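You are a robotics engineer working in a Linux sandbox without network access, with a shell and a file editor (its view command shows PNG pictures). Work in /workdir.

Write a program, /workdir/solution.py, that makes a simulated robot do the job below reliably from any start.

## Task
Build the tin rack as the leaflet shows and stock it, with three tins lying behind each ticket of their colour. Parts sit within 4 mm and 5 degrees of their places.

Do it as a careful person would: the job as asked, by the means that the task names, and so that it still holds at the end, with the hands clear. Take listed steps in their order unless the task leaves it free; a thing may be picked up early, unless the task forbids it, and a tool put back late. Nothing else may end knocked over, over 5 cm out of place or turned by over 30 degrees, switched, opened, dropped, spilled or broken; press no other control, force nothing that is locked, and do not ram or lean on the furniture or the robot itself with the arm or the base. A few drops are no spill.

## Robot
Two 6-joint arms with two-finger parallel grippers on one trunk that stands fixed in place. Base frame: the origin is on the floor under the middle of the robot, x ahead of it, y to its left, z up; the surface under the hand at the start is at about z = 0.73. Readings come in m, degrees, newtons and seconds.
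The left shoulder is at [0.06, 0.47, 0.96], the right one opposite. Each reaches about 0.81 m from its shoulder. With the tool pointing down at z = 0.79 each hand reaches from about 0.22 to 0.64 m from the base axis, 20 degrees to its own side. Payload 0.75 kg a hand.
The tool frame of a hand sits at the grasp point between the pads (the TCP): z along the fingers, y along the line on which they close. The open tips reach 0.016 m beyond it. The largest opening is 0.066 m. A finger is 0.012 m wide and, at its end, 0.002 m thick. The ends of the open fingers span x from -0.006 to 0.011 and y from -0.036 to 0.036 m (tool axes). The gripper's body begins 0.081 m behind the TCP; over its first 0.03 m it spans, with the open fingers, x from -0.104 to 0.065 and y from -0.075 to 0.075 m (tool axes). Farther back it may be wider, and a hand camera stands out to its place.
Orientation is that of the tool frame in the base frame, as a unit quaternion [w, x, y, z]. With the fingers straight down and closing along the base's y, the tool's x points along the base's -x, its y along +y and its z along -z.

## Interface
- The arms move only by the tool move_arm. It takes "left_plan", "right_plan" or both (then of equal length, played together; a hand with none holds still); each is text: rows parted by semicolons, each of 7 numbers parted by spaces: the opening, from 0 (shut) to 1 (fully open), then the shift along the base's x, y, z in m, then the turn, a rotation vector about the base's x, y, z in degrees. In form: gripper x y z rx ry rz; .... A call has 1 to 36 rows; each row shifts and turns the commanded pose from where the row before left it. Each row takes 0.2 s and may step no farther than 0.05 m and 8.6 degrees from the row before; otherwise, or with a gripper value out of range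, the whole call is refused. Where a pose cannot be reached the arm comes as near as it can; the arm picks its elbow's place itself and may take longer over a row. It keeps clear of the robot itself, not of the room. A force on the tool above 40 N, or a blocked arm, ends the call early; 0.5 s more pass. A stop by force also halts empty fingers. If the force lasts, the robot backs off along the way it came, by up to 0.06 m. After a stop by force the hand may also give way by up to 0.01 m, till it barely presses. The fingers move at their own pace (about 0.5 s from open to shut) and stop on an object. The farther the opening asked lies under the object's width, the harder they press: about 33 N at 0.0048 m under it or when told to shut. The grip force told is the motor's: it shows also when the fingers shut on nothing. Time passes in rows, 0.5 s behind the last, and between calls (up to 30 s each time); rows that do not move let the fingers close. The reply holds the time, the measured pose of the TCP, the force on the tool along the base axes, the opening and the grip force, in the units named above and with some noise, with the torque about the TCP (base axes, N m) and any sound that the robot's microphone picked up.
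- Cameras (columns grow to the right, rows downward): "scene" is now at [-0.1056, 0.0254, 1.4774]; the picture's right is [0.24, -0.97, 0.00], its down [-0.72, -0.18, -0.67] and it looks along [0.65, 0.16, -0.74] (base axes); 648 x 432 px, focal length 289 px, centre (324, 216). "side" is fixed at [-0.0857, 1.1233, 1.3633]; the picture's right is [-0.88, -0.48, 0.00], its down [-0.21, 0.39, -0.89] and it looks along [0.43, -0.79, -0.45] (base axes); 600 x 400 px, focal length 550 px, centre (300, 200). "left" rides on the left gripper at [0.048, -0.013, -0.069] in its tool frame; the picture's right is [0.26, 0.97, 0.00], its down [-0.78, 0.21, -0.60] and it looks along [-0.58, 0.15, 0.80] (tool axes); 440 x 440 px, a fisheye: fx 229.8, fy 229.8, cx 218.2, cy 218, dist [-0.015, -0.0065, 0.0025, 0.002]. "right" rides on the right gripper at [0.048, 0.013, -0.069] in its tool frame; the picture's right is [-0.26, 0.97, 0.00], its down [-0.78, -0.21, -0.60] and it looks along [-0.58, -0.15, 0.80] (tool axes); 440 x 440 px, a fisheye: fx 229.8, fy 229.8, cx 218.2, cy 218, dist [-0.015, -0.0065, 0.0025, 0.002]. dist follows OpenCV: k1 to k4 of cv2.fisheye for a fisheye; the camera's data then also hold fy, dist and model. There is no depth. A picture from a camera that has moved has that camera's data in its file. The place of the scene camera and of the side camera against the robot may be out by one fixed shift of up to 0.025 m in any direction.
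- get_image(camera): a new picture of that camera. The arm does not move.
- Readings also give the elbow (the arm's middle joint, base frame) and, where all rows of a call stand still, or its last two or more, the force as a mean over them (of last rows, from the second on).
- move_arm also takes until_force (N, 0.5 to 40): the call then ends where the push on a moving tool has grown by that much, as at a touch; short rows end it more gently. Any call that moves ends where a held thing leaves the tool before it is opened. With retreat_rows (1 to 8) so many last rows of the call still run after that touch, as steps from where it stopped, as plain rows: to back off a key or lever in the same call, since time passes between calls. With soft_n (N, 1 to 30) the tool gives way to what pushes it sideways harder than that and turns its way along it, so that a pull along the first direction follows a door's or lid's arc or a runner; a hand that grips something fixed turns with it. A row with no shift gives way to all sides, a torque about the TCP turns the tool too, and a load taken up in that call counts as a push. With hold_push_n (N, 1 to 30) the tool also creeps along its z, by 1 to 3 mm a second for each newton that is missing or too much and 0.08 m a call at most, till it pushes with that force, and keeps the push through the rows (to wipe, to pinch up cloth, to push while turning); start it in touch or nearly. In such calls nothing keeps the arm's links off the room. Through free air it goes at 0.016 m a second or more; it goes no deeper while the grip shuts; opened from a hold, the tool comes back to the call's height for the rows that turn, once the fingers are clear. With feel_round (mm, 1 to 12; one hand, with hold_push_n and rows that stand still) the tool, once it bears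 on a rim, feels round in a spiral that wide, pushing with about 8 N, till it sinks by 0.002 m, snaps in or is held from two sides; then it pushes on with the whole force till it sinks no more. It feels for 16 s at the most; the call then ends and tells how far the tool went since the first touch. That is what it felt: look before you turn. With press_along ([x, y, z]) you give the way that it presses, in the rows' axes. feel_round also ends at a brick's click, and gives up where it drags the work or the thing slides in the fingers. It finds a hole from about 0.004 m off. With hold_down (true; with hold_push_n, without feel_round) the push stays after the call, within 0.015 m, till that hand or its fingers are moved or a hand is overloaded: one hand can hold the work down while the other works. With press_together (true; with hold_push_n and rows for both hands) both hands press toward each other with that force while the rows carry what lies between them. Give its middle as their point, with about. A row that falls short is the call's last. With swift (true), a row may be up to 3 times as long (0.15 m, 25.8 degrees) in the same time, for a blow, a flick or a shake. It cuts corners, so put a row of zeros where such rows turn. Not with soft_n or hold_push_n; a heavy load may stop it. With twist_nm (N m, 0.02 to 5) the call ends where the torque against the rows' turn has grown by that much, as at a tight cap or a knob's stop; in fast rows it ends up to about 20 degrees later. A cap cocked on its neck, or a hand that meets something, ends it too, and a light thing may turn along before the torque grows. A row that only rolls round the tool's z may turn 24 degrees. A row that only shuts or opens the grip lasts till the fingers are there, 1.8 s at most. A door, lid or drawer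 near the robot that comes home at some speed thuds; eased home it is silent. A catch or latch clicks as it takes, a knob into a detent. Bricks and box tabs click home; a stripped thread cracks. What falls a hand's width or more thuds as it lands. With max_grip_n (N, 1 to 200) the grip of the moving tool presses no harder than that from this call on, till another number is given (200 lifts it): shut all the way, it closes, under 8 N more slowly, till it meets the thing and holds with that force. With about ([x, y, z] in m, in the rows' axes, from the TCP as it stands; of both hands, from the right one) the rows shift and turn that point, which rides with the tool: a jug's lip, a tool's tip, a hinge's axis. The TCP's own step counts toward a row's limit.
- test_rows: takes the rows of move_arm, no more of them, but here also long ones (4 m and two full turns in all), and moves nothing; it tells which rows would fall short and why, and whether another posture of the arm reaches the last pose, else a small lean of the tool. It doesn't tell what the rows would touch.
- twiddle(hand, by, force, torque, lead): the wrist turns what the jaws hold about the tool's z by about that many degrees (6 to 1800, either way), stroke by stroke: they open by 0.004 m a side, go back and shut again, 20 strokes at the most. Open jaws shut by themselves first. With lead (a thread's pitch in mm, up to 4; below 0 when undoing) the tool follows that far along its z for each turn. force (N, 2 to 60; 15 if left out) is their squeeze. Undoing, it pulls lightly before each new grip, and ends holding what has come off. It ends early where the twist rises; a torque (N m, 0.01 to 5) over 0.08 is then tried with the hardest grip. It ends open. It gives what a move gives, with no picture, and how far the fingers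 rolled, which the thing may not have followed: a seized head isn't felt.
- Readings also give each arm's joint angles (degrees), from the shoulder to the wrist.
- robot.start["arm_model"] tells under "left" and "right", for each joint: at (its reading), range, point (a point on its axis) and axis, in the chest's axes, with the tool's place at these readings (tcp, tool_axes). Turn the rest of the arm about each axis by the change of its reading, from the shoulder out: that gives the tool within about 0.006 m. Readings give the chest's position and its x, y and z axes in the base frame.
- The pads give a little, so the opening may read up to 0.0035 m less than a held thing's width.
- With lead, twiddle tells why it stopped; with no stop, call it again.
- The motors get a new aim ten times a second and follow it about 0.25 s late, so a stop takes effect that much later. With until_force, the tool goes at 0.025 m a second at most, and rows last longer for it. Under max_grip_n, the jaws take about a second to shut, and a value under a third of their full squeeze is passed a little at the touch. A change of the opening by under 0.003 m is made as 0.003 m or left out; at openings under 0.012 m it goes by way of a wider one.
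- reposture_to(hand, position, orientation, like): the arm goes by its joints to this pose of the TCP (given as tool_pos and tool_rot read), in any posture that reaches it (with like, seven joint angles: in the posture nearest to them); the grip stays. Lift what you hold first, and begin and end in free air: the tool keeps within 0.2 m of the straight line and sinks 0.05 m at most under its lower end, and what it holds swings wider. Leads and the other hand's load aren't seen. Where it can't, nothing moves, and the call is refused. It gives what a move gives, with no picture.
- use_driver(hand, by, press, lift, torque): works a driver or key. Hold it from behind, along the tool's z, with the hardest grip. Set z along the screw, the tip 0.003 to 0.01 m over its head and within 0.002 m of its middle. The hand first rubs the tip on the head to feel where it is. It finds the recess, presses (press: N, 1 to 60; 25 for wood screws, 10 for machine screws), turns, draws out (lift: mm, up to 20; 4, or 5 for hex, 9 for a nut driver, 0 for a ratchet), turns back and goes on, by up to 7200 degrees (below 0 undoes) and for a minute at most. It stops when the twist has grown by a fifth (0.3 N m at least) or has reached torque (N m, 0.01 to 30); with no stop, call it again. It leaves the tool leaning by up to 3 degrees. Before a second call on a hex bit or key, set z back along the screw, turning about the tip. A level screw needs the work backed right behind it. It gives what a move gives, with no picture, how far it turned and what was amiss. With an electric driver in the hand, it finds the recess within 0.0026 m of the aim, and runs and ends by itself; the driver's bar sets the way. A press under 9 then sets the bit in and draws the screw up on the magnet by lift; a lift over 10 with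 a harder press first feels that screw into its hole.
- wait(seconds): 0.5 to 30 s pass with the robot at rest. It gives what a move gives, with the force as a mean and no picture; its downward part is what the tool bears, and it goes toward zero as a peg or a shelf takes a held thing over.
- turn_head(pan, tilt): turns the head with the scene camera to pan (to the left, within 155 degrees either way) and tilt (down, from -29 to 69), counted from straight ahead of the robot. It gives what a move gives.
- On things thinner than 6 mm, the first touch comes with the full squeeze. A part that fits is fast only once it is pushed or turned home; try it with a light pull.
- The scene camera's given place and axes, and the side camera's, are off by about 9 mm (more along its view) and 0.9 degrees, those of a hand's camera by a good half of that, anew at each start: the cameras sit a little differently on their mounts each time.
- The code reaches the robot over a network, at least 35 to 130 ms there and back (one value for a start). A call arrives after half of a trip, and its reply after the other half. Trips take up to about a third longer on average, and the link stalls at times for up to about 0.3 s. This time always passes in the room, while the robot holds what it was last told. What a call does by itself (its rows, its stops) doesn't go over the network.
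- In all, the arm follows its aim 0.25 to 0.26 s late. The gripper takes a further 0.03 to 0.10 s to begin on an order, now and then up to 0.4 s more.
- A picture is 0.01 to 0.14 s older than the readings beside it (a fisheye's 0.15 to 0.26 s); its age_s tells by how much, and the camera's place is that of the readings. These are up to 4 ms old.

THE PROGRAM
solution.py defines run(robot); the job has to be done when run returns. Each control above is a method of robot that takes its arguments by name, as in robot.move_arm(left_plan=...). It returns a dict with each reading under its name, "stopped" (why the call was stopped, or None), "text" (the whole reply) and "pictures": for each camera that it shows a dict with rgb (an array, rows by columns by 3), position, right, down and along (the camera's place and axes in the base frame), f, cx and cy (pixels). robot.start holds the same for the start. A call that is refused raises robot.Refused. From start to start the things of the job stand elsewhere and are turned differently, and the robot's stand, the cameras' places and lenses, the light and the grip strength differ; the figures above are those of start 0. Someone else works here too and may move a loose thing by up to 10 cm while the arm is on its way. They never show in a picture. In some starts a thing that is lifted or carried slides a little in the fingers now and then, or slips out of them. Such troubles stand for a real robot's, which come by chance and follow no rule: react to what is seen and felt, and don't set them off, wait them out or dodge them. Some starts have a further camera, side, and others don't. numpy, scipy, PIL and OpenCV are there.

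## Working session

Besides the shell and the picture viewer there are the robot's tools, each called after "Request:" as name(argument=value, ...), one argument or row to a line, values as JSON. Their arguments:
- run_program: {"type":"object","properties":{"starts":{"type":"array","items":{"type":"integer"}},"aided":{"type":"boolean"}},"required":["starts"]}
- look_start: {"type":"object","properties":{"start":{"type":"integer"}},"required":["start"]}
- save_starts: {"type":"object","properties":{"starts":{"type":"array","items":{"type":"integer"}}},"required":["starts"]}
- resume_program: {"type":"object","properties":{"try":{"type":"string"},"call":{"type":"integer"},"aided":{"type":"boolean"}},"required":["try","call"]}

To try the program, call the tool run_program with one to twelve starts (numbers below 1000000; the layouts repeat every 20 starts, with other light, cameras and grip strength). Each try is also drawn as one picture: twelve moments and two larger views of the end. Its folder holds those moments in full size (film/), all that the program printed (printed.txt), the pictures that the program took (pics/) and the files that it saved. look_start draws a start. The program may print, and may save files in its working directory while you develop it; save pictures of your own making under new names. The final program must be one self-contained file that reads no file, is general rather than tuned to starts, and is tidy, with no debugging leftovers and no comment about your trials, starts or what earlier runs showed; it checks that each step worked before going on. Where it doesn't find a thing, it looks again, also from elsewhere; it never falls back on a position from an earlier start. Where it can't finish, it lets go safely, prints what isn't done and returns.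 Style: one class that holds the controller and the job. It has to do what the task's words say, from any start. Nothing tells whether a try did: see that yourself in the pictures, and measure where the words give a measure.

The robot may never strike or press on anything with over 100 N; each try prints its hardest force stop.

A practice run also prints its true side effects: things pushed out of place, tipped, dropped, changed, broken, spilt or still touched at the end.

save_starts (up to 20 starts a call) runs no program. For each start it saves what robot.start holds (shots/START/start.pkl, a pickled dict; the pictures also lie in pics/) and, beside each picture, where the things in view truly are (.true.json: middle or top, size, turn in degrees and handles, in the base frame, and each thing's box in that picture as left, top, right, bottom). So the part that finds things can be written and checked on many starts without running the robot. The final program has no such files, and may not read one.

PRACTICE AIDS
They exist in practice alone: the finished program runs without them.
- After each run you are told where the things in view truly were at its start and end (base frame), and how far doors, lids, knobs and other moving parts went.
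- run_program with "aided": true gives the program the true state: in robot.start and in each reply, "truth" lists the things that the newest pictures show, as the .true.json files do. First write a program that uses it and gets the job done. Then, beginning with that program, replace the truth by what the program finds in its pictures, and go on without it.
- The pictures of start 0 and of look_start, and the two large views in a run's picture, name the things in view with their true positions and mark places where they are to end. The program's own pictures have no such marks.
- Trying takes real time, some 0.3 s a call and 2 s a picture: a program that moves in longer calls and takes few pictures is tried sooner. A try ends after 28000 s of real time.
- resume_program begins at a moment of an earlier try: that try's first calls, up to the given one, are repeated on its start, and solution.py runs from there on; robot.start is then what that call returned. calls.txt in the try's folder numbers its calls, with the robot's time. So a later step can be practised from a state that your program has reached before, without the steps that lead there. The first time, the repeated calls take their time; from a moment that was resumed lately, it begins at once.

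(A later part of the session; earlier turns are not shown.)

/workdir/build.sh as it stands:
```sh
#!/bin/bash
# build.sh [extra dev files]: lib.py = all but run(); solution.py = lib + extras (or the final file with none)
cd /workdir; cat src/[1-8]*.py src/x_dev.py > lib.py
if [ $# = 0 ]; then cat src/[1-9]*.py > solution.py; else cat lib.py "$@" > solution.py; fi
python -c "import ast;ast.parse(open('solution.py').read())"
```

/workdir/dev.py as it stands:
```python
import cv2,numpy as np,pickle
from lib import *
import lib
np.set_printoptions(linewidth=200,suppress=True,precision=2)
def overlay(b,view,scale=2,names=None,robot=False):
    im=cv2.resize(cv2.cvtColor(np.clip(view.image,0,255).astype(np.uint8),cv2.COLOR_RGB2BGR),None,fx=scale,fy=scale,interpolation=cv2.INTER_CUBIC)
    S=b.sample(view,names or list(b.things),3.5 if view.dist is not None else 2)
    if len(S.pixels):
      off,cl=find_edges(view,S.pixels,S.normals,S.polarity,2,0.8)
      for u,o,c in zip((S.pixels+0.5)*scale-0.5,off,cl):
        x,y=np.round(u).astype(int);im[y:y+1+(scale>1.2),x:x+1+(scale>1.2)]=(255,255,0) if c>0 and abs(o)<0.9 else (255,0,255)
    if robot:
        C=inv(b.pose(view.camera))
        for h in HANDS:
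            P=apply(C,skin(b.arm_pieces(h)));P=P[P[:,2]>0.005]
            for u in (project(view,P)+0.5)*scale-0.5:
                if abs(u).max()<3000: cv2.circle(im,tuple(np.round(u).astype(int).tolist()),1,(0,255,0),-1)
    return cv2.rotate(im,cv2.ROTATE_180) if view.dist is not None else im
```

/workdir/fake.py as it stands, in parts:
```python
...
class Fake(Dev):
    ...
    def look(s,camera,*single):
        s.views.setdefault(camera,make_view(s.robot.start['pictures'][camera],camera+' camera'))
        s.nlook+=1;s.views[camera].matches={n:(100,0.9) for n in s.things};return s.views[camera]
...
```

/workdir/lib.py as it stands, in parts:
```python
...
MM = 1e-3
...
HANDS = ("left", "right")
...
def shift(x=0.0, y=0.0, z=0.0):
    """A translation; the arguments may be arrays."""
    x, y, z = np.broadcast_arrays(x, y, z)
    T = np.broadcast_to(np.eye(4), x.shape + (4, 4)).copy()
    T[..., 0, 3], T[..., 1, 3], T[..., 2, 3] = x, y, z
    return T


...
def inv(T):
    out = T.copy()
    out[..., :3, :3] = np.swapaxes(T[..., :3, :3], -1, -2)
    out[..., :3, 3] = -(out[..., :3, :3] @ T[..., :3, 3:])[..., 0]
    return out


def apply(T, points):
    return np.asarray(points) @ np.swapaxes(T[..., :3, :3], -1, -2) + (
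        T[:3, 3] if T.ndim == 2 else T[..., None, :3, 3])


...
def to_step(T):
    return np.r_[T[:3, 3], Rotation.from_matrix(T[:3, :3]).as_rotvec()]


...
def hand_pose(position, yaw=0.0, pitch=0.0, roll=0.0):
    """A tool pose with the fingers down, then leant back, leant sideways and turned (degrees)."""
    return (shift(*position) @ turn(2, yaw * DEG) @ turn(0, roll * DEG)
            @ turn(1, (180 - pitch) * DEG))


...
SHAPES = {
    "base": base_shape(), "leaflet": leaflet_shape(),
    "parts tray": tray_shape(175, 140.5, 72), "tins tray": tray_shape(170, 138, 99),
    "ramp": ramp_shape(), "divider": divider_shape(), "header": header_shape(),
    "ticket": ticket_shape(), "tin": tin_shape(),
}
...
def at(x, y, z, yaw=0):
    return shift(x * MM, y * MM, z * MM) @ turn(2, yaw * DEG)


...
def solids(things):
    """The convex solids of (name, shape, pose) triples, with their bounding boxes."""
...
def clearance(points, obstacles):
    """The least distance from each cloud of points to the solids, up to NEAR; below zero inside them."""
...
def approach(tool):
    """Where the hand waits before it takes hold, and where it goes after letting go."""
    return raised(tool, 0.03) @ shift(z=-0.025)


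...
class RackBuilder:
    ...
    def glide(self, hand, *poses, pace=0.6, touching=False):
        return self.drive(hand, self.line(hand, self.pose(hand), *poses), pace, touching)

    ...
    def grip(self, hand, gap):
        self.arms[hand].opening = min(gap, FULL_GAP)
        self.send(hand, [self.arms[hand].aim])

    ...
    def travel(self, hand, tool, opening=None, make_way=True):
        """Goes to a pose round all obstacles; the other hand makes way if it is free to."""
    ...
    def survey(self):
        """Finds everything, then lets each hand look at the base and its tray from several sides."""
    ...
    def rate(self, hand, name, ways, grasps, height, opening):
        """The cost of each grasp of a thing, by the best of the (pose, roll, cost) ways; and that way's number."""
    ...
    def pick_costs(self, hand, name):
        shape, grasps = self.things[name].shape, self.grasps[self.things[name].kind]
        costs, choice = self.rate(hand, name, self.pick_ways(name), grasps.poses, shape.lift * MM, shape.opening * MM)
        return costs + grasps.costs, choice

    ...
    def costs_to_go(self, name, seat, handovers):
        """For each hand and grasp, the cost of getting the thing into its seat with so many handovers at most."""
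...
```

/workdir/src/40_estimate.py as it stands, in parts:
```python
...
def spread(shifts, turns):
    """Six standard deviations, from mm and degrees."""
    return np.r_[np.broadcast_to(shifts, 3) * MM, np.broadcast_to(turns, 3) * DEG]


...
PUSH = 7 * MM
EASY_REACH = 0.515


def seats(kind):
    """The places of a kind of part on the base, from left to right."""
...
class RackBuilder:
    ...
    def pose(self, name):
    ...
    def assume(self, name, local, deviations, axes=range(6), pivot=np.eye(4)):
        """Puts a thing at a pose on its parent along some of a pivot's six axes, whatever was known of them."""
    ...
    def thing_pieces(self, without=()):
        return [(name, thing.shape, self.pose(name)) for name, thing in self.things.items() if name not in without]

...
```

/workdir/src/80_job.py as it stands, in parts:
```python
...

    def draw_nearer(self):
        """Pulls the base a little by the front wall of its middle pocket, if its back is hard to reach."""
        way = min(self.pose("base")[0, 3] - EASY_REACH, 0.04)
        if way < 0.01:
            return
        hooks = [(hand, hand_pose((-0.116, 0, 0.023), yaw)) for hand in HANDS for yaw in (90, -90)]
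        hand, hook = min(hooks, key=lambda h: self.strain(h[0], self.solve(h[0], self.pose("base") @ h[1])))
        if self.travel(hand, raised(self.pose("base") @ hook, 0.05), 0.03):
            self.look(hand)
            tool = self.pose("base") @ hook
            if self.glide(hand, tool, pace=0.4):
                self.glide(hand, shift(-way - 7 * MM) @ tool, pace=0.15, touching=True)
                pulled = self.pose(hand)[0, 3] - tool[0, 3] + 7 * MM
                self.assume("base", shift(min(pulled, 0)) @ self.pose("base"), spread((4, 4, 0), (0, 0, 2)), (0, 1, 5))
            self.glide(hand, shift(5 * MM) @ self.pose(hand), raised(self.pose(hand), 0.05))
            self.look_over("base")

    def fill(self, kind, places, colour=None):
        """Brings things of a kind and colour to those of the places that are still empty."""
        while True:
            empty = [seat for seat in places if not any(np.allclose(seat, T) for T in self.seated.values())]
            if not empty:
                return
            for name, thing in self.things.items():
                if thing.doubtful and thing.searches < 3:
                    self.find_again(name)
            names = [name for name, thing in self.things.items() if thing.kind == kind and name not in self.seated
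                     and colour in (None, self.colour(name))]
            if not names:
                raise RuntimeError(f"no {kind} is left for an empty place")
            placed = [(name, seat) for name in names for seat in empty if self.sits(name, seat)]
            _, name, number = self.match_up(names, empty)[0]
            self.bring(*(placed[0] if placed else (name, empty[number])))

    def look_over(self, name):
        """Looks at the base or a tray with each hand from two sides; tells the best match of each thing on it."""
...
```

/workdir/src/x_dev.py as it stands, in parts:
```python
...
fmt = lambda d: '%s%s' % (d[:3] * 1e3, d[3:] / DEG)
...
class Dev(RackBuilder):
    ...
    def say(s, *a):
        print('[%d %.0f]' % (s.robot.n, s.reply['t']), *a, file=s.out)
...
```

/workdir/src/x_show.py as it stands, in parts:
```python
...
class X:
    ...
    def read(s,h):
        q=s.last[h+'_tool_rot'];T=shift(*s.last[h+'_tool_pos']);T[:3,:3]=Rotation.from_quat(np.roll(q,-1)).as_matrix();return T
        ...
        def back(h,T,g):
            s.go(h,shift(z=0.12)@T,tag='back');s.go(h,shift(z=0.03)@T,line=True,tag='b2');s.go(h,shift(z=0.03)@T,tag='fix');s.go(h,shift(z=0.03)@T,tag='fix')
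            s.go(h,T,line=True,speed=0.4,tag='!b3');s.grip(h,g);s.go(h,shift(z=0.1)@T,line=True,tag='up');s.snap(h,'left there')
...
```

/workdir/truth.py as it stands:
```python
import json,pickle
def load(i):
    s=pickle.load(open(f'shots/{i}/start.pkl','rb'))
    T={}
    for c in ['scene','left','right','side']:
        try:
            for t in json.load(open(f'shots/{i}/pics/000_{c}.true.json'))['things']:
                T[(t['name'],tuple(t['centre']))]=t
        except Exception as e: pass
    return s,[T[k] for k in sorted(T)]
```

```bash
cd /workdir && cat src/60_motion.py src/70_plan.py src/90_run.py
```

```text
    # ------------------------------------------------------------ moving

    def solve(self, hand, tool):
        """The true joint angles that put the tool at a pose."""
        return inverse(self.arms[hand].shoulder, tool @ inv(self.frames[hand].local))[0]

    def strain(self, hand, joints):
        """A cost for coming near the joints' limits; infinite beyond them."""
        angles = joints - self.arms[hand].error
        room = np.minimum(angles - JOINT_LOW, JOINT_HIGH - angles) / DEG
        room[..., 2] = np.minimum(room[..., 2], joints[..., 2] / DEG - 20)
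        cost = (np.maximum(1 - room / (10, 5, 20, 30, 20, 25), 0) ** 2).sum(-1)
        return np.where(room.min(-1) > 0, cost, np.inf)

    def lag_causes(self, hand, angles, direction):
        """For each joint, the size of each of the causes that make it trail its command."""
        arm, load = self.arms[hand], np.zeros(6)
        if arm.held:
            shape = self.things[arm.held].shape
            middle = apply(self.frames[arm.held].local, shape.middle)
            load = shape.weight * rise(arm.shoulder, angles, middle)
        lever = rise(arm.shoulder, angles, (0, 0, -0.11))
        return np.c_[np.ones(6), lever, load, direction, direction * abs(lever)]

    def command(self, hand, angles, direction):
        """The pose to ask for so that joints which turn in these directions get to the angles."""
        arm = self.arms[hand]
        return forward(arm.shoulder, angles + np.sum(arm.lag * self.lag_causes(hand, angles, direction), 1))

    def learn_lag(self, hand, causes, miss, trusted):
        """A step of recursive least squares for the trusted joints."""
        arm = self.arms[hand]
        gain = np.einsum("jab,jb->ja", arm.lag_doubt, causes) * trusted[:, None]
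        total = np.sum(gain * causes, 1, keepdims=True) + STICK_SLIP ** 2
        arm.lag = arm.lag + gain / total * np.clip(miss, -DEG, DEG)[:, None]
        arm.lag_doubt = arm.lag_doubt - gain[:, None] * (gain / total)[:, :, None] + np.diag(LAG_DOUBT ** 2) / 300

    def set_aim(self, hand, tool):
        """Goes to a pose by the robot's own means, after which the commanded pose is known exactly."""
        arm, quaternion = self.arms[hand], np.roll(Rotation.from_matrix(tool[:3, :3]).as_quat(), 1)
        posture = np.insert(inverse(arm.shoulder, tool)[0] * arm.signs / DEG, 2, 0)
        try:
            self.take_reply(self.robot.reposture_to(hand=hand, position=tool[:3, 3].tolist(),
                                                    orientation=quaternion.tolist(), like=posture.tolist()))
            arm.aim = tool
        except self.robot.Refused:
            arm.aim = self.read_pose(hand)

    def send(self, hand, aims):
        """Sends commanded poses as rows, rounded as the robot rounds them; tells whether all of them ran."""
        arm, rows, units = self.arms[hand], [], spread(1000, 1)
        for aim in aims:
            step = difference(arm.aim, aim) / units
            for left in range(int(max(np.linalg.norm(step[:3]) / 0.049, np.linalg.norm(step[3:]) / 8.5)) + 1, 0, -1):
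                step = difference(arm.aim, aim) / units / left
                step = np.r_[step[:3].round(4), step[3:].round(2)]
                rows.append(" ".join(f"{value:.4f}" for value in (arm.opening / FULL_GAP, *step)))
                arm.aim = moved(arm.aim, step * units)
        for first in range(0, len(rows), 36):
            self.take_reply(self.robot.move_arm(**{hand + "_plan": ";".join(rows[first:first + 36])}))
            if self.reply["stopped"]:
                self.set_aim(hand, self.command(hand, arm.angles, np.zeros(6)))
                return False
        return True

    def drive(self, hand, path, pace=1.0, touching=False):
        """Follows a path of true joint angles, leading each joint by what it will trail."""
        arm = self.arms[hand]
        path = np.vstack([self.joints(hand), *path]) - arm.error
        tools = forward(arm.shoulder, path)
        steps = np.array([difference(a, b) for a, b in zip(tools, tools[1:])])
        effort = np.max([np.linalg.norm(steps[:, :3], axis=1) / 0.036, np.linalg.norm(steps[:, 3:], axis=1) / (7 * DEG),
                         abs(np.diff(path, axis=0)).max(1) / (7 * DEG)], axis=0) / pace
        effort = np.r_[0, np.cumsum(effort + 1e-6)]
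        speeds = np.r_[0.5, np.ones(int(effort[-1])), 0.55, 0.25]
        marks = np.cumsum(speeds) / speeds.sum() * effort[-1]
        goals = np.stack([np.interp(marks, effort, path[:, j]) for j in range(6)], 1)
        aims, reached, run = [], path[0], np.zeros(6)
        for goal in goals:
            moving = abs(goal - reached) > 0.1 * DEG
            run = np.where(moving, goal - reached + run * (run * (goal - reached) > 0), run)
            reached = np.where(moving, goal, reached)
            aims.append(self.command(hand, goal, np.sign(run)))
        done = self.send(hand, aims + aims[-1:])
        miss = goals[-1] - arm.angles
        if done and not touching:
            self.learn_lag(hand, self.lag_causes(hand, goals[-1], np.sign(run)), miss, abs(run) > 0.5 * DEG)
        return done and abs(miss).max() < 3 * DEG

    def line(self, hand, start, *poses):
        """The joint angles along straight lines from a start through the poses."""
        path = []
        for before, after in zip((start, *poses), poses):
            count = int(np.linalg.norm(difference(before, after) / spread(6, 3))) + 1
            path += [self.solve(hand, blend(before, after, k / count)) for k in range(1, count + 1)]
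        return path

    def glide(self, hand, *poses, pace=0.6, touching=False):
        return self.drive(hand, self.line(hand, self.pose(hand), *poses), pace, touching)

    def press(self, hand, tool, *onward):
        """Goes to a pose and on through others, pushing straight down: each joint is asked beyond by what it gives."""
        arm = self.arms[hand]
        path = self.line(hand, self.pose(hand), tool)
        lever = rise(arm.shoulder, path[-1], PAD)
        push = -PUSH * LAG[:, 2] * lever / (LAG[:, 2] @ lever ** 2)
        path += [joints + push for joints in path[-1:] + self.line(hand, tool, *onward)]
        return self.drive(hand, path, 0.06 if onward else 0.2, touching=True)

    def grip(self, hand, gap):
        self.arms[hand].opening = min(gap, FULL_GAP)
        self.send(hand, [self.arms[hand].aim])

    def obstacles(self, hand, without=(), other_arm=True):
        pieces = self.thing_pieces((self.arms[hand].held, *without)) + [("room", ROOM, np.eye(4))]
        return solids(pieces + (self.arm_pieces(OTHER[hand]) if other_arm else []))

    def moving_skin(self, hand, gap):
        """The points of a hand and of what it holds, in the tool's frame."""
        pieces, held = self.hand_pieces(hand, np.eye(4), gap), self.arms[hand].held
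        if held:
            pieces.append((held, self.things[held].shape, self.frames[held].local))
        return skin(pieces)

    def room_at(self, hand, joints, points, obstacles):
        frames = links(self.arms[hand].shoulder, joints)
        return min(clearance(apply(frames[5], points), obstacles),
                   clearance(apply(frames[2], FOREARM_LINK.skin), obstacles))

    def find_path(self, hand, goal):
        """Joint angles from here to the goal that keep clear of everything, or None."""
        arm, start = self.arms[hand], self.joints(hand)
        points, obstacles = self.moving_skin(hand, max(arm.gap, arm.opening)), self.obstacles(hand)
        known = {}

        def room(q):
            if q.tobytes() not in known:
                reachable = q is start or q is goal or np.isfinite(self.strain(hand, q))
                known[q.tobytes()] = self.room_at(hand, q, points, obstacles) if reachable else -np.inf
            return known[q.tobytes()]

        def between(a, b):
            count = int(abs((b - a) * (2, 2, 1.5, 1, 1, 1)).max() / (5 * DEG)) + 1
            return [a + (b - a) * k / count for k in range(1, count)] + [b]

        def ways_out(end):
            """Poses above or behind an end, reached without coming nearer to anything."""
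            tool = forward(arm.shoulder, end)
            poses = [raised(tool, up) @ shift(z=-back) for up, back in ((0.04, 0), (0.09, 0), (0, 0.05), (0.05, 0.08))]
            ways = [inverse(arm.shoulder, T)[0] for T in poses] + [
                end + np.array([0, -a, b, 0, a - b, 0]) * DEG for a, b in ((8, 0), (16, 4), (28, 14), (45, 35))]
            least = min(22 * MM, room(end) - 2.5 * MM)
            return [end] + [q for q in ways if all(room(via) > least for via in between(end, q))]

        def free(route):
            """Between its ways out, a route gains room as it leaves either of them."""
            vias = [q for a, b in zip(route[1:-2], route[2:-1]) for q in between(a, b)]
            return all(room(vias[k]) > min(22 * MM, *(room(end) - 1.5 * MM + 0.06 * np.linalg.norm(vias[k] - end)
                                                      for end in (route[1], route[-2])))
                       for k in self.random.permutation(len(vias)))

        routes = [(start, a, b, goal) for a, b in product(ways_out(start), ways_out(goal))]
        for k in self.random.integers(len(routes), size=150):
            middle = (start + goal) / 2 + ((0, -15, 5, 0, 0, 0) + self.random.standard_normal(6) * 18) * DEG
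            routes.append((start, routes[k][1], middle, routes[k][2], goal))
        routes.sort(key=lambda route: np.linalg.norm(np.diff(route, axis=0) * (2, 2, 2, 1, 1, 0.6), axis=1).sum())
        route = next(filter(free, routes), None)
        return route and [q for a, b in zip(route, route[1:]) for q in between(a, b)]

    def travel(self, hand, tool, opening=None, make_way=True):
        """Goes to a pose round all obstacles; the other hand makes way if it is free to."""
        arm, other = self.arms[hand], OTHER[hand]
        if opening is not None:
            arm.opening = opening
        goal = self.solve(hand, tool)
        may_park = make_way and not self.arms[other].held
        if may_park and self.room_at(hand, goal, self.moving_skin(hand, arm.opening),
                                     solids(self.arm_pieces(other))) < NEAR:
            self.park(other)
        path = self.find_path(hand, goal)
        if path is None and may_park and self.park(other):
            path = self.find_path(hand, goal)
        return path is not None and self.drive(hand, path, 0.85 if arm.held else 1.0)

    def rest_pose(self, hand):
        side = np.sign(self.arms[hand].shoulder[1])
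        return hand_pose((0.36, 0.52 * side, 1.02), 10 * side)

    def park(self, hand):
        tool = self.rest_pose(hand)
        there = np.linalg.norm(difference(tool, self.pose(hand)) / spread(30, 10)) < 1
        return there or self.travel(hand, tool, make_way=False)

    def viewpoint(self, hand, target, azimuth, elevation, distance, aim):
        """The tool pose whose camera sees a point from that way, `aim` degrees off the fingers' line."""
        R = hand_pose((0, 0, 0), azimuth, 90 - elevation - aim)
        sight = R[:3, :3] @ (-np.sin(aim * DEG), 0, np.cos(aim * DEG))
        return shift(*(target - distance * sight - R[:3, :3] @ self.arms[hand].mount[:3, 3])) @ R

    def visit(self, hand, target, wishes, make_way=True):
        """Takes the camera to the first of the wished (azimuth, elevation, distance, aim) that it can reach."""
        points, obstacles = self.moving_skin(hand, FULL_GAP), self.obstacles(hand, other_arm=not make_way)
        for wish in wishes:
            tool = self.viewpoint(hand, target, *wish)
            joints = self.solve(hand, tool)
            if (self.strain(hand, joints) < 0.6 and self.room_at(hand, joints, points, obstacles) >= NEAR
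                    and self.travel(hand, tool, FULL_GAP, make_way)):
                return True
        return False

    def view_from(self, hand, name, azimuth, elevation, distance):
        """Looks at a thing from about this way, if the hand gets there; the right hand mirrors the azimuth."""
        side = np.sign(self.arms[hand].shoulder[1])
        wishes = [(side * (azimuth + swing), elevation + tilt, distance + back, 22)
                  for back in (0, 0.04, 0.08) for tilt in (0, -10, 10) for swing in (0, -15, 15, -30, 30)]
        return self.visit(hand, self.pose(name)[:3, 3], wishes) and self.look(hand)

    def survey(self):
        """Finds everything, then lets each hand look at the base and its tray from several sides."""
        for hand in HANDS:
            self.set_aim(hand, self.rest_pose(hand))
        self.find_kit()
        for hand in HANDS:
            tray = max(KIT, key=lambda name: self.arms[hand].shoulder[1] * self.pose(name)[1, 3])
            for wish in (("base", -45, 55, 0.3), ("base", -100, 45, 0.24), ("base", 0, 45, 0.24),
                         (tray, -5, 50, 0.27), (tray, 70, 65, 0.27)):
                self.view_from(hand, *wish)

    # ------------------------------------------------------------ planning

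    def rate(self, hand, name, ways, grasps, height, opening):
        """The cost of each grasp of a thing, by the best of the (pose, roll, cost) ways; and that way's number."""
        poses, rolls, costs = map(np.array, zip(*ways))
        tools = poses[:, None] @ rolled(grasps[None], rolls[:, None])
        stations = (tools, approach(tools), raised(tools, height))
        costs = costs[:, None] + np.max([self.strain(hand, self.solve(hand, T)) for T in stations], 0)
        obstacles = self.obstacles(hand, (name,), other_arm=False)
        pieces = self.hand_pieces(hand, np.eye(4), opening)
        slack = 2.5 * MM * (len(grasps) == 1)
        parts = ((skin(pieces[:2]), 1.5 * MM - slack, 5 * MM), (skin(pieces[2:]), 6 * MM - slack, 18 * MM))
        best, choice = np.full(len(grasps), np.inf), np.zeros(len(grasps), int)
        columns = np.arange(len(grasps))
        for rows in np.argsort(costs, 0):
            total = costs[rows, columns]
            for points, least, ample in parts:
                tried = total < best
                if tried.any():
                    room = clearance(apply(tools[rows, columns][tried], points), obstacles)
                    total[tried] += np.where(room > least, np.maximum((ample - room) / (ample - least), 0) ** 2, np.inf)
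            choice, best = np.where(total < best, rows, choice), np.minimum(total, best)
        return best, choice

    def pick_ways(self, name):
        return [(self.pose(name), roll, cost) for roll, cost in self.things[name].shape.rolls.items()]

    def pick_costs(self, hand, name):
        shape, grasps = self.things[name].shape, self.grasps[self.things[name].kind]
        costs, choice = self.rate(hand, name, self.pick_ways(name), grasps.poses, shape.lift * MM, shape.opening * MM)
        return costs + grasps.costs, choice

    def place_ways(self, name, seat):
        """A part has one pose in the rack; a tin is let go a little behind its place, turned any way."""
        T = self.pose("base") @ seat
        if self.things[name].kind != "tin":
            return [(T, 0, 0.0)]
        return [(T @ at(0, back, ramp_top(back) - ramp_top(0) + height) @ turn(0, roll * DEG), 0,
                 cost + height / 12 + abs(back - 20) / 30)
                for back in (-4, 4, 12, 20, 28) for height in (2, 8, 16, 24)
                for roll, cost in SHAPES["tin"].rolls.items() if roll >= -10]

    def place_costs(self, hand, name, seat, grasps):
        shape = self.things[name].shape
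        return self.rate(hand, name, self.place_ways(name, seat), grasps, (shape.ledges[0] + 30) * MM,
                         (shape.width + RELEASE) * MM)

    def costs_to_go(self, name, seat, handovers):
        """For each hand and grasp, the cost of getting the thing into its seat with so many handovers at most."""
        grasps = self.grasps[self.things[name].kind]
        costs = {hand: self.place_costs(hand, name, seat, grasps.poses)[0] + grasps.costs for hand in HANDS}
        for _ in range(handovers):
            costs = {hand: np.minimum(costs[hand], HANDOVER + np.where(grasps.apart, costs[OTHER[hand]] + grasps.costs,
                                                                       np.inf).min(1)) for hand in HANDS}
        return costs

    def match_up(self, names, seats):
        """The cheapest pairing of like things with seats, as (cost, name, seat), the cheapest to pick first."""
        picks = [{hand: self.pick_costs(hand, name)[0] for hand in HANDS} for name in names]
        onward = [self.costs_to_go(names[0], seat, 2) for seat in seats]
        costs = np.array([[min(1e3, *((pick[hand] + rest[hand]).min() for hand in HANDS)) for rest in onward]
                          for pick in picks])
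        pairs = sorted(zip(*linear_sum_assignment(costs)), key=lambda pair: min(map(np.min, picks[pair[0]].values())))
        return [(costs[i, j], names[i], j) for i, j in pairs]

    def meetings(self, giver, grasp):
        """Poses of the held thing at which the other hand can take it by a grasp, the easiest first."""
        taker, name = OTHER[giver], self.arms[giver].held
        own = inv(self.frames[name].local)
        poses = shift(*self.random.uniform((0.32, -0.12, 0.88), (0.48, 0.12, 1.02), (20000, 3)).T)
        poses[:, :3, :3] = Rotation.from_quat(self.random.standard_normal((len(poses), 4))).as_matrix()
        costs = 3 * poses[:, 2, 3]
        for hand, G in ((giver, own), (taker, grasp)):
            joints = self.solve(hand, poses @ G)
            costs += self.strain(hand, joints) + self.strain(hand, self.solve(hand, poses @ G @ shift(z=-BACK_OFF)))
            costs += 0.4 * (poses @ G)[:, 2, 2] + 0.04 * ((joints - self.joints(hand)) ** 2).sum(1)
        opening = self.things[name].shape.opening * MM
        room = self.obstacles(giver, other_arm=False)
        for k in np.argsort(costs)[:min(25, np.isfinite(costs).sum())]:
            giving, taking = ([self.arm_pieces(hand, self.solve(hand, poses[k] @ G @ shift(z=-back)), opening)
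                               for back in (0, BACK_OFF)] for hand, G in ((giver, own), (taker, grasp)))
            points = skin([*giving[0], *giving[1], *taking[0], *taking[1], (name, self.things[name].shape, poses[k])])
            if (clearance(points, room) >= NEAR and clearance(skin(sum(giving, [])), solids(sum(taking, []))) > 3 * MM
                    and clearance(skin(giving[0][4:]), solids(taking[0][4:])) >= NEAR):
                yield poses[k]


def run(robot):
    builder = RackBuilder(robot)
    try:
        builder.work()
    except (RuntimeError, robot.Refused) as trouble:
        print(f"Stopped: {trouble}")
    finally:
        builder.leave()
```

```bash
cd /workdir && cat src/x_dev.py src/x_full.py t_fake.py fake.py t_find.py lg.sh; ls runs
```

```text
# ---- development only
import pickle, time, copy, os
np.set_printoptions(linewidth=200, suppress=True, precision=1)
STATE = ('covariance', 'frames', 'arms', 'things', 'seated', 'head', 'random')
fmt = lambda d: '%s%s' % (d[:3] * 1e3, d[3:] / DEG)


class Counted:
    def __init__(s, robot, n=0):
        s.r = robot; s.start = robot.start; s.Refused = robot.Refused; s.n = n
    def __getattr__(s, k):
        f = getattr(s.r, k)
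        def g(**kw):
            s.n += 1
            return f(**kw)
        return g


class Dev(RackBuilder):
    def __init__(s, robot):
        super().__init__(Counted(robot)); s.moves = []; s.notes = []; s.pics = 0; s.t0 = time.process_time(); s.out = open('dev.txt', 'w', buffering=1)
    def say(s, *a):
        print('[%d %.0f]' % (s.robot.n, s.reply['t']), *a, file=s.out)
    def state(s):
        d = {k: getattr(s, k) for k in STATE}
        d['things'] = {n: SimpleNamespace(**{**vars(t), 'shape': None}) for n, t in s.things.items()}
        d['views'] = {n: SimpleNamespace(camera=v.camera, focal=v.focal, centre=v.centre, dist=v.dist) for n, v in s.views.items()}
        d['reply'] = {k: v for k, v in s.reply.items() if k != 'pictures'}
        return d
    def restore(s, d):
        for k, v in copy.deepcopy(d).items(): setattr(s, k, v)
        for t in s.things.values(): t.shape = SHAPES[t.kind]
        for n, v in getattr(s, 'views', {}).items():
            s.views[n] = make_view(dict(rgb=np.zeros((440, 440, 3) if v.dist is not None else (432, 648, 3)), cx=v.centre[0], cy=v.centre[1], dist=v.dist, f=v.focal), v.camera)
    def mark(s, tag):
        pickle.dump(s.state(), open('state_%d.pkl' % s.robot.n, 'wb')); s.say('MARK', tag)
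    def take_picture(s, camera):
        r = s.robot.get_image(camera=camera); s.picture = r['pictures'][camera]; s.truth = r.get('truth')
        real = s.robot; s.robot = SimpleNamespace(get_image=lambda camera: r)
        v = super().take_picture(camera); s.robot = real
        return v
    def study(s, view, single=()):
        s.pics += 1; before = copy.deepcopy(s.state()); C = s.pose(view.camera); t = time.process_time()
        old = {n: s.frames[n].local for n in (*single, 'base')}
        super().study(view, single)
        pickle.dump(dict(before=before, after=s.state(), picture=s.picture, camera=view.camera, single=single, matches=view.matches, call=s.robot.n, truth=s.truth), open('look_%d.pkl' % s.robot.n, 'wb'))
        f = lambda d: '%s%s' % (d[:3] * 1e3, d[3:] / DEG)
        s.say('look', view.camera.split()[0], '%.1fs' % (time.process_time() - t), 'cam', f(difference(C, s.pose(view.camera))),
              ' '.join('%s:%d/%.2f' % (n.replace(' ', ''), c, m) for n, (c, m) in view.matches.items() if c >= 25 and (m < 0.5 or n == 'base') or n in single),
              *[n + f(to_step(inv(old[n]) @ s.frames[n].local)) for n in old if abs(to_step(inv(old[n]) @ s.frames[n].local)).max() > 6e-4], 'off ' + fmt(s.offset(*s.way)) if s.way else '')
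    def take_reply(s, r):
        super().take_reply(r)
        extra = [l for l in r['text'].split('\n') if l.split(':')[0] not in r and l.strip()]
        if r['stopped'] or extra: s.say('TEXT', r['stopped'], extra)
    def drive(s, hand, path, pace=1.0, touching=False):
        a = s.arms[hand]; q0 = a.angles; lag = a.lag; goal = path[-1] - a.error
        ok = super().drive(hand, path, pace, touching)
        e = difference(forward(a.shoulder, goal), forward(a.shoulder, a.angles))
        s.moves.append(dict(hand=hand, q0=q0, path=np.array(path) - a.error, cmd=inverse(a.shoulder, a.aim)[0], q=a.angles, lag=lag, local=s.frames[a.held].local if a.held else None, shoulder=a.shoulder, touching=touching, held=a.held, pace=pace, force=s.reply[hand + '_contact_force'], call=s.robot.n))
        s.say(hand[0], 'touch' if touching else 'move', (s.pose(hand)[:3, 3] * 1e3).round().astype(int), 'err', e[:3] * 1e3, e[3:] / DEG, 'F', np.array(s.reply[hand + '_contact_force']), 'gap %.1f' % (a.gap * 1e3), '' if ok else 'FAILED', 'off ' + fmt(s.offset(*s.way)) if s.way and a.held else '')
        return ok
    def describe(s, G):
        p = apply(G, PAD) * 1e3
        return 'u%.1f y%.1f z%.1f p%.1f%s' % (*p, np.degrees(np.arctan2(G[0, 2], -G[2, 2])), 'f' if G[1, 1] < 0 else '')
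    def take(s, hand, name, grasp, roll, *a):
        s.say('TAKE', hand, name, s.describe(grasp), 'roll', roll); ok = super().take(hand, name, grasp, roll, *a)
        s.say('took' if ok else 'MISSED', 'gap %.1f force %.0f' % (s.arms[hand].gap * 1e3, s.reply[hand + '_finger_force']), s.describe(inv(s.frames[name].local)) if ok else ''); return ok
    def place(s, hand, name, seat, way):
        s.say('PLACE', hand, name, s.describe(inv(s.frames[name].local))); s.way = (name, way); r = super().place(hand, name, seat, way); s.way = None; return r
    way = None
    def find_again(s, name, *g):
        s.mark('search ' + name); old = s.pose(name); ok = super().find_again(name, *g)
        s.say('FOUND' if ok else 'NOT FOUND', name, 'moved', fmt(difference(old, s.pose(name))), 'at', fmt(to_step(s.pose(name)))); s.notes.append('search %s@%d%s' % (name, s.robot.n, '' if ok else ' FAILED')); return ok
    def best_fit(s, view, name, poses):
        r = super().best_fit(view, name, poses); s.say('best fit %.1f' % r[0], fmt(to_step(s.pose(s.frames[name].parent) @ r[1][0][0][name]))); return r
    def lose(s, hand, name):
        s.say('LOST', name); s.notes.append('slip %s@%d' % (name, s.robot.n)); super().lose(hand, name)
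    def check_rack(s):
        s.mark('check'); before = dict(s.seated); ok = super().check_rack()
        s.say('CHECK', ok, [n for n in before if n not in s.seated])
        for n, T in before.items(): s.say('  final', n, fmt(s.offset(n, T)))
        return ok
    def bring(s, name, seat):
        s.mark('bring %s to y=%d' % (name, seat[1, 3] * 1e3)); t = s.reply['t']
        try: super().bring(name, seat)
        finally: s.say('DONE' if name in s.seated else 'NOT DONE', name, fmt(s.offset(name, seat)), '%.0fs' % (s.reply['t'] - t))
    def finish(s):
        pickle.dump(s.moves, open('moves.pkl', 'wb')); s.mark('end')
        print('cpu %.0f pics %d' % (time.process_time() - s.t0, s.pics), *s.notes)


def run(robot):
    b = Dev(robot)
    try:
        b.work()
        print('all done')
    except RuntimeError as e:
        print('gave up:', e); b.say('GAVE UP', e)
        for c in ('left', 'right', 'scene'): b.look(c)
    finally:
        b.leave(); b.finish()
from fake import *
for i in map(int,sys.argv[1:]):
    t=time.time();b=Fake(i)
    try: b.work();r='ok'
    except RuntimeError as e: r=str(e)
    b.leave();L=b.out.getvalue();open('v/fake_%d.txt'%i,'w').write(L)
    print(i,r,'calls',b.robot.n,'looks',b.nlook,'t %.0f'%b.reply['t'],'takes',L.count('TAKE'),'missed',L.count('MISSED'),'places',L.count('PLACE'),'failed',L.count('FAILED'),'cpu %.0f'%(time.time()-t),flush=True)
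"""kinematic stand-in for the robot, with perfect sight, to test planning offline"""
from dev import *
from truth import load
import io,sys
class FakeRobot:
    class Refused(Exception): pass
    def __init__(s,i):
        s.start,s.T=load(i);s.cmd={};s.gap={h:0.066 for h in HANDS};s.t=0;s.b=None
    def reply(s):
        r=dict(t=s.t,stopped=None,text='')
        for h in HANDS:
            a=s.b.arms[h];T=s.cmd.setdefault(h,forward(a.shoulder,a.angles));q,reach=inverse(a.shoulder,T)
            if reach>0.6045: print('REACH',h,reach)
            T=forward(a.shoulder,q)
            r[h+'_joint angles']=np.insert(q*a.signs/DEG,2,0);r[h+'_tool_pos']=T[:3,3];r[h+'_tool_rot']=np.roll(Rotation.from_matrix(T[:3,:3]).as_quat(),1)
            r[h+'_finger_gap']=s.gap[h];r[h+'_contact_force']=[0,0,0];r[h+'_finger_force']=0
        return r
    def reposture_to(s,hand,position,orientation,like):
        T=shift(*position);T[:3,:3]=Rotation.from_quat(np.roll(orientation,-1)).as_matrix();s.cmd[hand]=T;return s.reply()
    def move_arm(s,**kw):
        for h in HANDS:
            for row in kw.get(h+'_plan','').split(';'):
                if not row: continue
                v=np.array(row.split(),float);T=s.cmd[h];N=to_pose(np.r_[0,0,0,v[4:]*DEG])@T;N[:3,3]=T[:3,3]+v[1:4];s.cmd[h]=N;s.t+=0.2
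                assert np.linalg.norm(v[1:4])<=0.05 and np.linalg.norm(v[4:])<=8.6 and 0<=v[0]<=1
                w=s.b.width_between(h);s.gap[h]=max(v[0]*0.066,w)
        s.t+=0.6;return s.reply()
class Fake(Dev):
    def __init__(s,i,quiet=True):
        lib.LAG[:,[1,3,4]]=0;lib.LAG[:,2]*=0.01
        r=FakeRobot(i);super().__init__(r);r.b=s;s.T=r.T;s.out=io.StringIO() if quiet else sys.stdout;s.nlook=0
    def mark(s,tag): s.say('MARK',tag)
    def width_between(s,h):
        p=apply(s.pose(h),PAD)
        for n,t in s.things.items():
            if hasattr(t.shape,'width') and clearance(p[None],solids([(n,t.shape,s.pose(n))]))<0.001: return (t.shape.width-1)*MM
        return 0
    def find_kit(s):
        T=s.T;B=[t for t in T if 'base' in t['name']][0];r=min([t for t in T if t['name']=='ramp'],key=lambda t:t['centre'][0]);n=[t for t in T if t['name'].endswith(' tin')];c=np.mean([t['centre'] for t in n],0)
        P={'base':shift(*B['centre'][:2],TABLE)@at(1.8,0,0,B['yaw']+90),'parts tray':shift(r['centre'][0]+.138,r['centre'][1]-.0225,TABLE),'tins tray':shift(c[0],c[1],TABLE)@turn(2,(n[0]['yaw']+90)*DEG)@at(46,0,0),'leaflet':shift(B['centre'][0]+.17,B['centre'][1]-0.03,TABLE)}
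        for name,X in P.items():
            s.add_thing(name,name,None,X,spread(.1,.1))
            for kind,local in KIT.get(name,()): s.add_thing(f"{kind} {len(s.things)}",kind,name,local,spread(.1,.1))
        for n,c in zip([n for n in s.things if s.things[n].kind in('tin','ticket')],'brgrbggrbgbr'): s.things[n].votes[{'r':'red','g':'green','b':'blue'}[c]]=5
    def look(s,camera,*single):
        s.views.setdefault(camera,make_view(s.robot.start['pictures'][camera],camera+' camera'))
        s.nlook+=1;s.views[camera].matches={n:(100,0.9) for n in s.things};return s.views[camera]
    def let_go(s,hand,name,support):
        super().let_go(hand,name,support)
        if support: s.frames[name].local=s.way[1]
"""t_find.py RUN:call:name ... : search for a thing in a recorded look as if it were lost"""
from show import *
import time
ims=[]
for a in sys.argv[1:]:
    run,c,name=a.split(':');name=name.replace('_',' ');d,v=get(run,int(c));b=builder(d['after'])
    for t in b.things.values(): t.misses=t.searches=0
    old=b.pose(name);around=b.middle(name)+np.random.default_rng(1).uniform(-.06,.06,3);b.things[name].doubtful=True
    if b.holder(name): b.arms[b.holder(name)].held=None
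    b.hang(name,None);b.frames[name].local=shift(z=-0.3)@old
    t=time.time();S=b.sightings(v,name,b.resting_places(name,around));t1=time.time()-t
    E=[b.best_fit(v,name,[T]) for T in S];k=int(np.argmax([e[0] for e in E]));b.go_back(E[k][1])
    print(a,'%.0fs %.0fs'%(t1,time.time()-t-t1),'best',k,np.array([e[0] for e in E]).round().astype(int),lib.fmt(difference(old,b.pose(name))),flush=True)
    ims.append(overlay(b,v,1.3,names=b.family(name)))
cv2.imwrite('v/s.png',tile(ims,3))
#!/bin/bash
# lg.sh RUN from to : compact log
awk -v a=$2 -v b=$3 '{n=substr($1,2)+0} n>=a && n<=b' runs/$1/dev.txt | sed -E 's/ +/ /g; s/\[ /[/g; s/ \]/]/g; s/ [0-9.]+s cam/ cam/; s/-0\. /0 /g; s/-0\.\]/0]/g; s/\. / /g; s/\.\]/]/g; s/(tin|partstray|tinstray)[0-9]*:[0-9]+\/[0-9.]+ ([a-z])/\2/g' | cut -c1-${4:-220}
002_start0
003_start1
004_start1
004_start2
004_start3
004_start5
005_start1
006_start1
006_start2
006_start6
006_start7
007_start1
007_start2
007_start3
007_start5
007_start6
007_start8
008_start1
009_start1
010_start0
010_start1
010_start10
010_start3
010_start4
010_start6
010_start8
010_start9
```

```bash
cd /workdir && python - <<'EOF'
import re
p='src/80_job.py';s=open(p).read()
a=s.index('    def draw_nearer(self):');b=s.index('    def fill(self')
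new='''    def best_stand(self):
        """Where, close to its place, the base would best stand for a hand to seat the header at its back."""
        frame, start = self.frames["base"], self.pose("base")
        header = next(name for name, thing in self.things.items() if thing.kind == "header")
        picks = {hand: self.pick_costs(hand, header)[0] for hand in HANDS}
        others, stands = solids(self.thing_pieces(["base"])), []
        for x, y, yaw in product((0, -20, -38), (0, -8, 8), (0, -4, 4, -8, 8)):
            frame.local, effort = start @ at(x, y, 0, yaw), np.linalg.norm((x / 60, y / 40, yaw / 12))
            if not effort or clearance(apply(frame.local, SHAPES["base"].skin), others) > 12 * MM:
                onward = self.costs_to_go(header, seats("header")[0], 2)
                stands.append((min((picks[hand] + onward[hand]).min() for hand in HANDS) + effort + (effort > 0),
                               frame.local))
        frame.local = start
        return min(stands, key=lambda stand: stand[0])[1]

    def draw_nearer(self):
        """Slides the base a little by the front wall of its middle pocket, if its back is hard to reach."""
        start, goal, opening = self.pose("base"), self.best_stand(), 36 * MM
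        if np.allclose(start, goal):
            return
        grasps = np.array([hand_pose((-0.116, 0, 0.008), yaw, pitch) @ shift(z=-0.016)
                           for yaw in (90, -90) for pitch in range(-45, 46, 15)])
        costs = np.array([sum(self.rate(hand, "base", [(T, 0, 0.0)], grasps, 0.05, opening)[0] for T in (start, goal))
                          + grasps[:, 2, 2] for hand in HANDS])
        side, number = np.unravel_index(costs.argmin(), costs.shape)
        hand, grasp = HANDS[side], grasps[number]
        if np.isfinite(costs.min()) and self.travel(hand, approach(start @ grasp), opening):
            self.look(hand)
            if self.glide(hand, self.pose("base") @ grasp, pace=0.4):
                self.grip(hand, 0)
                move = inv(start) @ goal if 10 * MM < self.arms[hand].gap < 20 * MM else np.eye(4)
                self.glide(hand, self.pose("base") @ move @ grasp, pace=0.15, touching=True)
                self.assume("base", self.pose(hand) @ inv(grasp), spread(3, 2.5), (0, 1, 5))
                self.grip(hand, opening)
            self.glide(hand, approach(self.pose(hand)))
            self.look_over("base")

'''
open(p,'w').write(s[:a]+new+s[b:])
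p='src/40_estimate.py';s=open(p).read()
open(p,'w').write(s.replace('EASY_REACH = 0.515\n',''))
p='src/x_dev.py';s=open(p).read()
s=s.replace("    def lose(s, hand, name):","""    def best_stand(s):
        t = time.process_time(); T = super().best_stand(); s.say('STAND', fmt(to_step(s.pose('base'))), '->', fmt(to_step(inv(s.pose('base')) @ T)), '%.0fs' % (time.process_time() - t)); return T
    def lose(s, hand, name):""")
open(p,'w').write(s)
EOF
./build.sh src/x_full.py
cat > t_stand.py <<'EOF'
from fake import *
for i in map(int,sys.argv[1:]):
    b=Fake(i);b.survey();n=len(b.out.getvalue())
    b.draw_nearer();print(i,b.out.getvalue()[n:][:1500 if len(sys.argv)<4 else 130].rstrip(),flush=True)
EOF
export OMP_NUM_THREADS=1 OPENBLAS_NUM_THREADS=1; python t_stand.py 7 15 ; (python t_stand.py 0 1 2 3 4 5 6 8 9 | grep STAND > v/a.txt & python t_stand.py 10 11 12 13 14 16 17 18 19 | grep STAND > v/b.txt; wait; cat v/a.txt v/b.txt)
```

```text
7 [12 37] STAND [561.8  -2.  730. ][ 0.  0. -1.] -> [-38.  -8.   0.][ 0.  0. -8.] 0s
[13 39] l move [446  11 808] err [-0.   -0.03 -0.  ] [ 0.  0. -0.] F [0 0 0] gap 36.0  
[14 41] l move [446   4 753] err [ 0.01  0.04 -0.05] [ 0.  0. -0.] F [0 0 0] gap 36.0  
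[16 44] l touch [446   4 753] err [ 0.01  0.04 -0.05] [ 0.  0. -0.] F [0 0 0] gap 0.0  
[18 46] l move [446  11 807] err [-0.01  0.03 -0.05] [-0. -0. -0.] F [0 0 0] gap 36.0  
[19 51] l move [500  77 879] err [ 0.04 -0.03  0.01] [-0.   -0.01 -0.  ] F [0 0 0] gap 66.0  
[20 54] l move [462  10 879] err [-0.01 -0.04  0.01] [0.   0.   0.01] F [0 0 0] gap 66.0  
[21 59] l move [ 360  520 1020] err [ 0.  0. -0.] [ 0. -0.  0.] F [0 0 0] gap 66.0  
[22 64] r move [499 -82 877] err [ 0.02 -0.   -0.03] [-0.  0.  0.] F [0 0 0] gap 66.0  
[23 67] r move [460 -14 877] err [-0.03  0.04 -0.03] [0. 0. 0.] F [0 0 0] gap 66.0
15 [12 38] STAND [527.8  31.  730. ][ 0.  0. -1.] -> [-20.  -8.   0.][ 0.  0. -4.] 0s
[13 41] l move [412  33 809] err [-0.02 -0.02 -0.  ] [ 0. -0. -0.] F [0 0 0] gap 36.0  
[14 43] l move [412  33 754] err [-0.02 -0.02 -0.  ] [ 0.    0.01 -0.  ] F [0 0 0] gap 36.0  
[16 45] l touch [412  33 754] err [-0.02 -0.02 -0.  ] [ 0. -0. -0.] F [0 0 0] gap 0.0  
[18 48] l move [412  33 809] err [0.  0.  0.1] [-0.01  0.    0.  ] F [0 0 0] gap 36.0  
[19 53] l move [468 111 879] err [0.01 0.01 0.01] [0.   0.01 0.  ] F [0 0 0] gap 66.0  
[20 57] l move [429  45 879] err [ 0.04 -0.03  0.01] [ 0.   -0.    0.01] F [0 0 0] gap 66.0  
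[21 61] l move [ 360  520 1020] err [-0. -0. -0.] [ 0.  0. -0.] F [0 0 0] gap 66.0  
[22 66] r move [466 -48 878] err [-0.03  0.01 -0.04] [0. 0. 0.] F [0 0 0] gap 66.0  
[23 69] r move [428  19 878] err [ 0.02 -0.02 -0.04] [0.   0.01 0.  ] F [0 0 0] gap 66.0
0 [12 37] STAND [512.8  97.  730. ][ 0.  0. -2.] -> [0. 0. 0.][0. 0. 0.] 0s
1 [12 40] STAND [438.8  41.  730. ][0. 0. 4.] -> [-0. -0.  0.][0. 0. 0.] 1s
2 [12 37] STAND [545.8 149.  730. ][0. 0. 0.] -> [-38.   0.   0.][0. 0. 4.] 0s
3 [12 39] STAND [483.8  48.  730. ][ 0.  0. -2.] -> [0. 0. 0.][0. 0. 0.] 0s
4 [12 38] STAND [502.8  48.  730. ][ 0.  0. -2.] -> [0. 0. 0.][0. 0. 0.] 0s
5 [12 40] STAND [453.8  27.  730. ][ 0.  0. -6.] -> [0. 0. 0.][0. 0. 0.] 1s
6 [12 40] STAND [467.8 -54.  730. ][ 0.  0. -2.] -> [0. 0. 0.][0. 0. 0.] 1s
8 [12 39] STAND [490.8  31.  730. ][0. 0. 1.] -> [0. 0. 0.][0. 0. 0.] 1s
9 [12 37] STAND [526.8  90.  730. ][0. 0. 0.] -> [0. 0. 0.][0. 0. 0.] 1s
10 [12 40] STAND [449.8  32.  730. ][ 0.  0. -6.] -> [ 0. -0.  0.][0. 0. 0.] 1s
11 [12 39] STAND [513.8 143.  730. ][0. 0. 0.] -> [0. 0. 0.][0. 0. 0.] 1s
12 [12 38] STAND [515.8 147.  730. ][0. 0. 2.] -> [0. 0. 0.][0. 0. 0.] 1s
13 [12 39] STAND [478.8  14.  730. ][ 0.  0. -2.] -> [-0.  0.  0.][0. 0. 0.] 1s
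14 [12 40] STAND [484.8  40.  730. ][0. 0. 4.] -> [ 0. -0.  0.][0. 0. 0.] 1s
16 [12 36] STAND [538.8 101.  730. ][0. 0. 0.] -> [-38.  -8.   0.][0. 0. 4.] 0s
17 [12 40] STAND [489.8  32.  730. ][0. 0. 0.] -> [0. 0. 0.][0. 0. 0.] 1s
18 [12 40] STAND [436.8  39.  730. ][ 0.  0. -1.] -> [0. 0. 0.][0. 0. 0.] 1s
19 [12 40] STAND [448.8  40.  730. ][ 0.  0. -2.] -> [0. 0. 0.][0. 0. 0.] 1s
```

```bash
cd /workdir && python - <<'EOF'
s=open('fake.py').read()
s=s.replace("""        return 0
    def find_kit""","""        return 0.015*(clearance(p[None],solids([('',SHAPES['base'],s.pose('base'))]))<0.001)
    def find_kit""")
open('fake.py','w').write(s)
EOF
export OMP_NUM_THREADS=1 OPENBLAS_NUM_THREADS=1; (python t_fake.py 7 15 & python t_fake.py 16 2; wait); grep -E "STAND|TAKE|PLACE" v/fake_7.txt | head -40; sed -n '/STAND/,+8p' v/fake_7.txt
```

```text
7 ok calls 310 looks 168 t 829 takes 23 missed 0 places 20 failed 0 cpu 47
16 ok calls 326 looks 177 t 845 takes 26 missed 0 places 20 failed 0 cpu 48
15 ok calls 312 looks 171 t 817 takes 24 missed 0 places 20 failed 0 cpu 45
2 ok calls 330 looks 180 t 870 takes 27 missed 0 places 20 failed 0 cpu 46
[12 37] STAND [561.8  -2.  730. ][ 0.  0. -1.] -> [-38.  -8.   0.][ 0.  0. -8.] 0s
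[23 69] TAKE left ramp 2 u25.5 y0.0 z30.6 p-30.0f roll 0
[29 88] TAKE right ramp 2 u-13.5 y0.0 z23.6 p30.0f roll 0
[34 98] PLACE right ramp 2 u-13.5 y-0.0 z23.5 p30.0f
[43 124] TAKE left ramp 3 u-0.5 y0.0 z25.9 p30.0f roll 0
[47 135] PLACE left ramp 3 u-0.5 y0.0 z25.9 p30.0f
[57 167] TAKE left ramp 4 u12.5 y0.0 z28.3 p15.0f roll 5
[62 181] PLACE left ramp 4 u12.5 y0.0 z28.3 p15.0f
[71 210] TAKE left divider 8 u15.0 y0.0 z51.6 p15.0f roll 0
[76 225] PLACE left divider 8 u15.0 y0.0 z51.6 p15.0f
[85 249] TAKE left divider 9 u-5.0 y0.0 z47.7 p30.0f roll 5
[90 264] PLACE left divider 9 u-5.0 y0.0 z47.7 p30.0f
[100 294] TAKE right divider 22 u15.0 y0.0 z51.6 p0.0 roll 15
[104 304] PLACE right divider 22 u15.0 y0.0 z51.6 p0.0
[112 325] TAKE left divider 10 u-45.0 y0.0 z39.9 p30.0 roll 15
[116 336] PLACE left divider 10 u-45.0 y0.0 z39.9 p30.0
[125 361] TAKE right header 21 u60.0 y0.0 z38.5 p-45.0 roll 0
[129 372] PLACE right header 21 u60.0 y0.0 z38.6 p-45.0
[138 394] TAKE left ticket 5 u0.0 y0.0 z30.0 p30.0 roll 0
[142 405] PLACE left ticket 5 u0.0 y0.0 z29.9 p30.0
[151 429] TAKE left ticket 7 u0.0 y0.0 z30.0 p10.0 roll 0
[155 438] PLACE left ticket 7 u-0.0 y0.0 z29.9 p10.0
[164 462] TAKE left ticket 6 u0.0 y0.0 z30.0 p0.0 roll 0
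[168 471] PLACE left ticket 6 u0.0 y0.0 z30.0 p0.0
[176 490] TAKE right tin 20 u0.0 y0.0 z-2.0 p-30.0 roll 0
[180 501] PLACE right tin 20 u-0.0 y0.0 z-2.1 p-30.0
[189 525] TAKE right tin 14 u0.0 y0.0 z-2.0 p-15.0 roll 0
[193 534] PLACE right tin 14 u0.0 y0.0 z-2.0 p-15.0
[201 551] TAKE right tin 13 u0.0 y0.0 z-2.0 p0.0 roll 0
[205 559] PLACE right tin 13 u0.0 y0.0 z-2.0 p0.0
[214 581] TAKE right tin 12 u-15.0 y0.0 z-2.0 p0.0 roll 0
[219 594] TAKE left tin 12 u15.0 y0.0 z-2.0 p15.0f roll 0
[224 603] PLACE left tin 12 u15.0 y-0.0 z-2.0 p15.0f
[232 626] TAKE right tin 15 u0.0 y0.0 z-2.0 p-15.0 roll 0
[236 635] PLACE right tin 15 u0.0 y0.0 z-2.0 p-15.0
[245 656] TAKE right tin 17 u0.0 y0.0 z-2.0 p0.0 roll 0
[249 664] PLACE right tin 17 u0.0 y0.0 z-2.0 p-0.0
[257 684] TAKE right tin 16 u15.0 y0.0 z-2.0 p0.0 roll 0
[263 703] TAKE left tin 16 u-15.0 y0.0 z-2.0 p-0.0f roll 0
[268 713] PLACE left tin 16 u-15.0 y-0.0 z-2.0 p0.0f
[12 37] STAND [561.8  -2.  730. ][ 0.  0. -1.] -> [-38.  -8.   0.][ 0.  0. -8.] 0s
[13 39] l move [446  11 808] err [-0.   -0.03 -0.  ] [ 0.  0. -0.] F [0 0 0] gap 36.0  
[14 41] l move [446   4 753] err [ 0.01  0.04 -0.05] [ 0.  0. -0.] F [0 0 0] gap 36.0  
[16 46] l touch [410  13 753] err [-0.04 -0.   -0.05] [ 0.  0. -0.] F [0 0 0] gap 15.0  
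[18 48] l move [411  19 807] err [-0.01  0.01 -0.05] [ 0.  0. -0.] F [0 0 0] gap 36.0  
[19 53] l move [462  70 879] err [ 0.03 -0.06  0.01] [ 0.   -0.01 -0.  ] F [0 0 0] gap 66.0  
[20 56] l move [424   3 879] err [-0.03  0.03  0.01] [-0.  0. -0.] F [0 0 0] gap 66.0  
[21 61] l move [ 360  520 1020] err [0. 0. 0.] [-0.    0.    0.01] F [0 0 0] gap 66.0  
[22 66] r move [460 -90 877] err [ 0.   -0.03 -0.03] [ 0. -0.  0.] F [0 0 0] gap 66.0  
```

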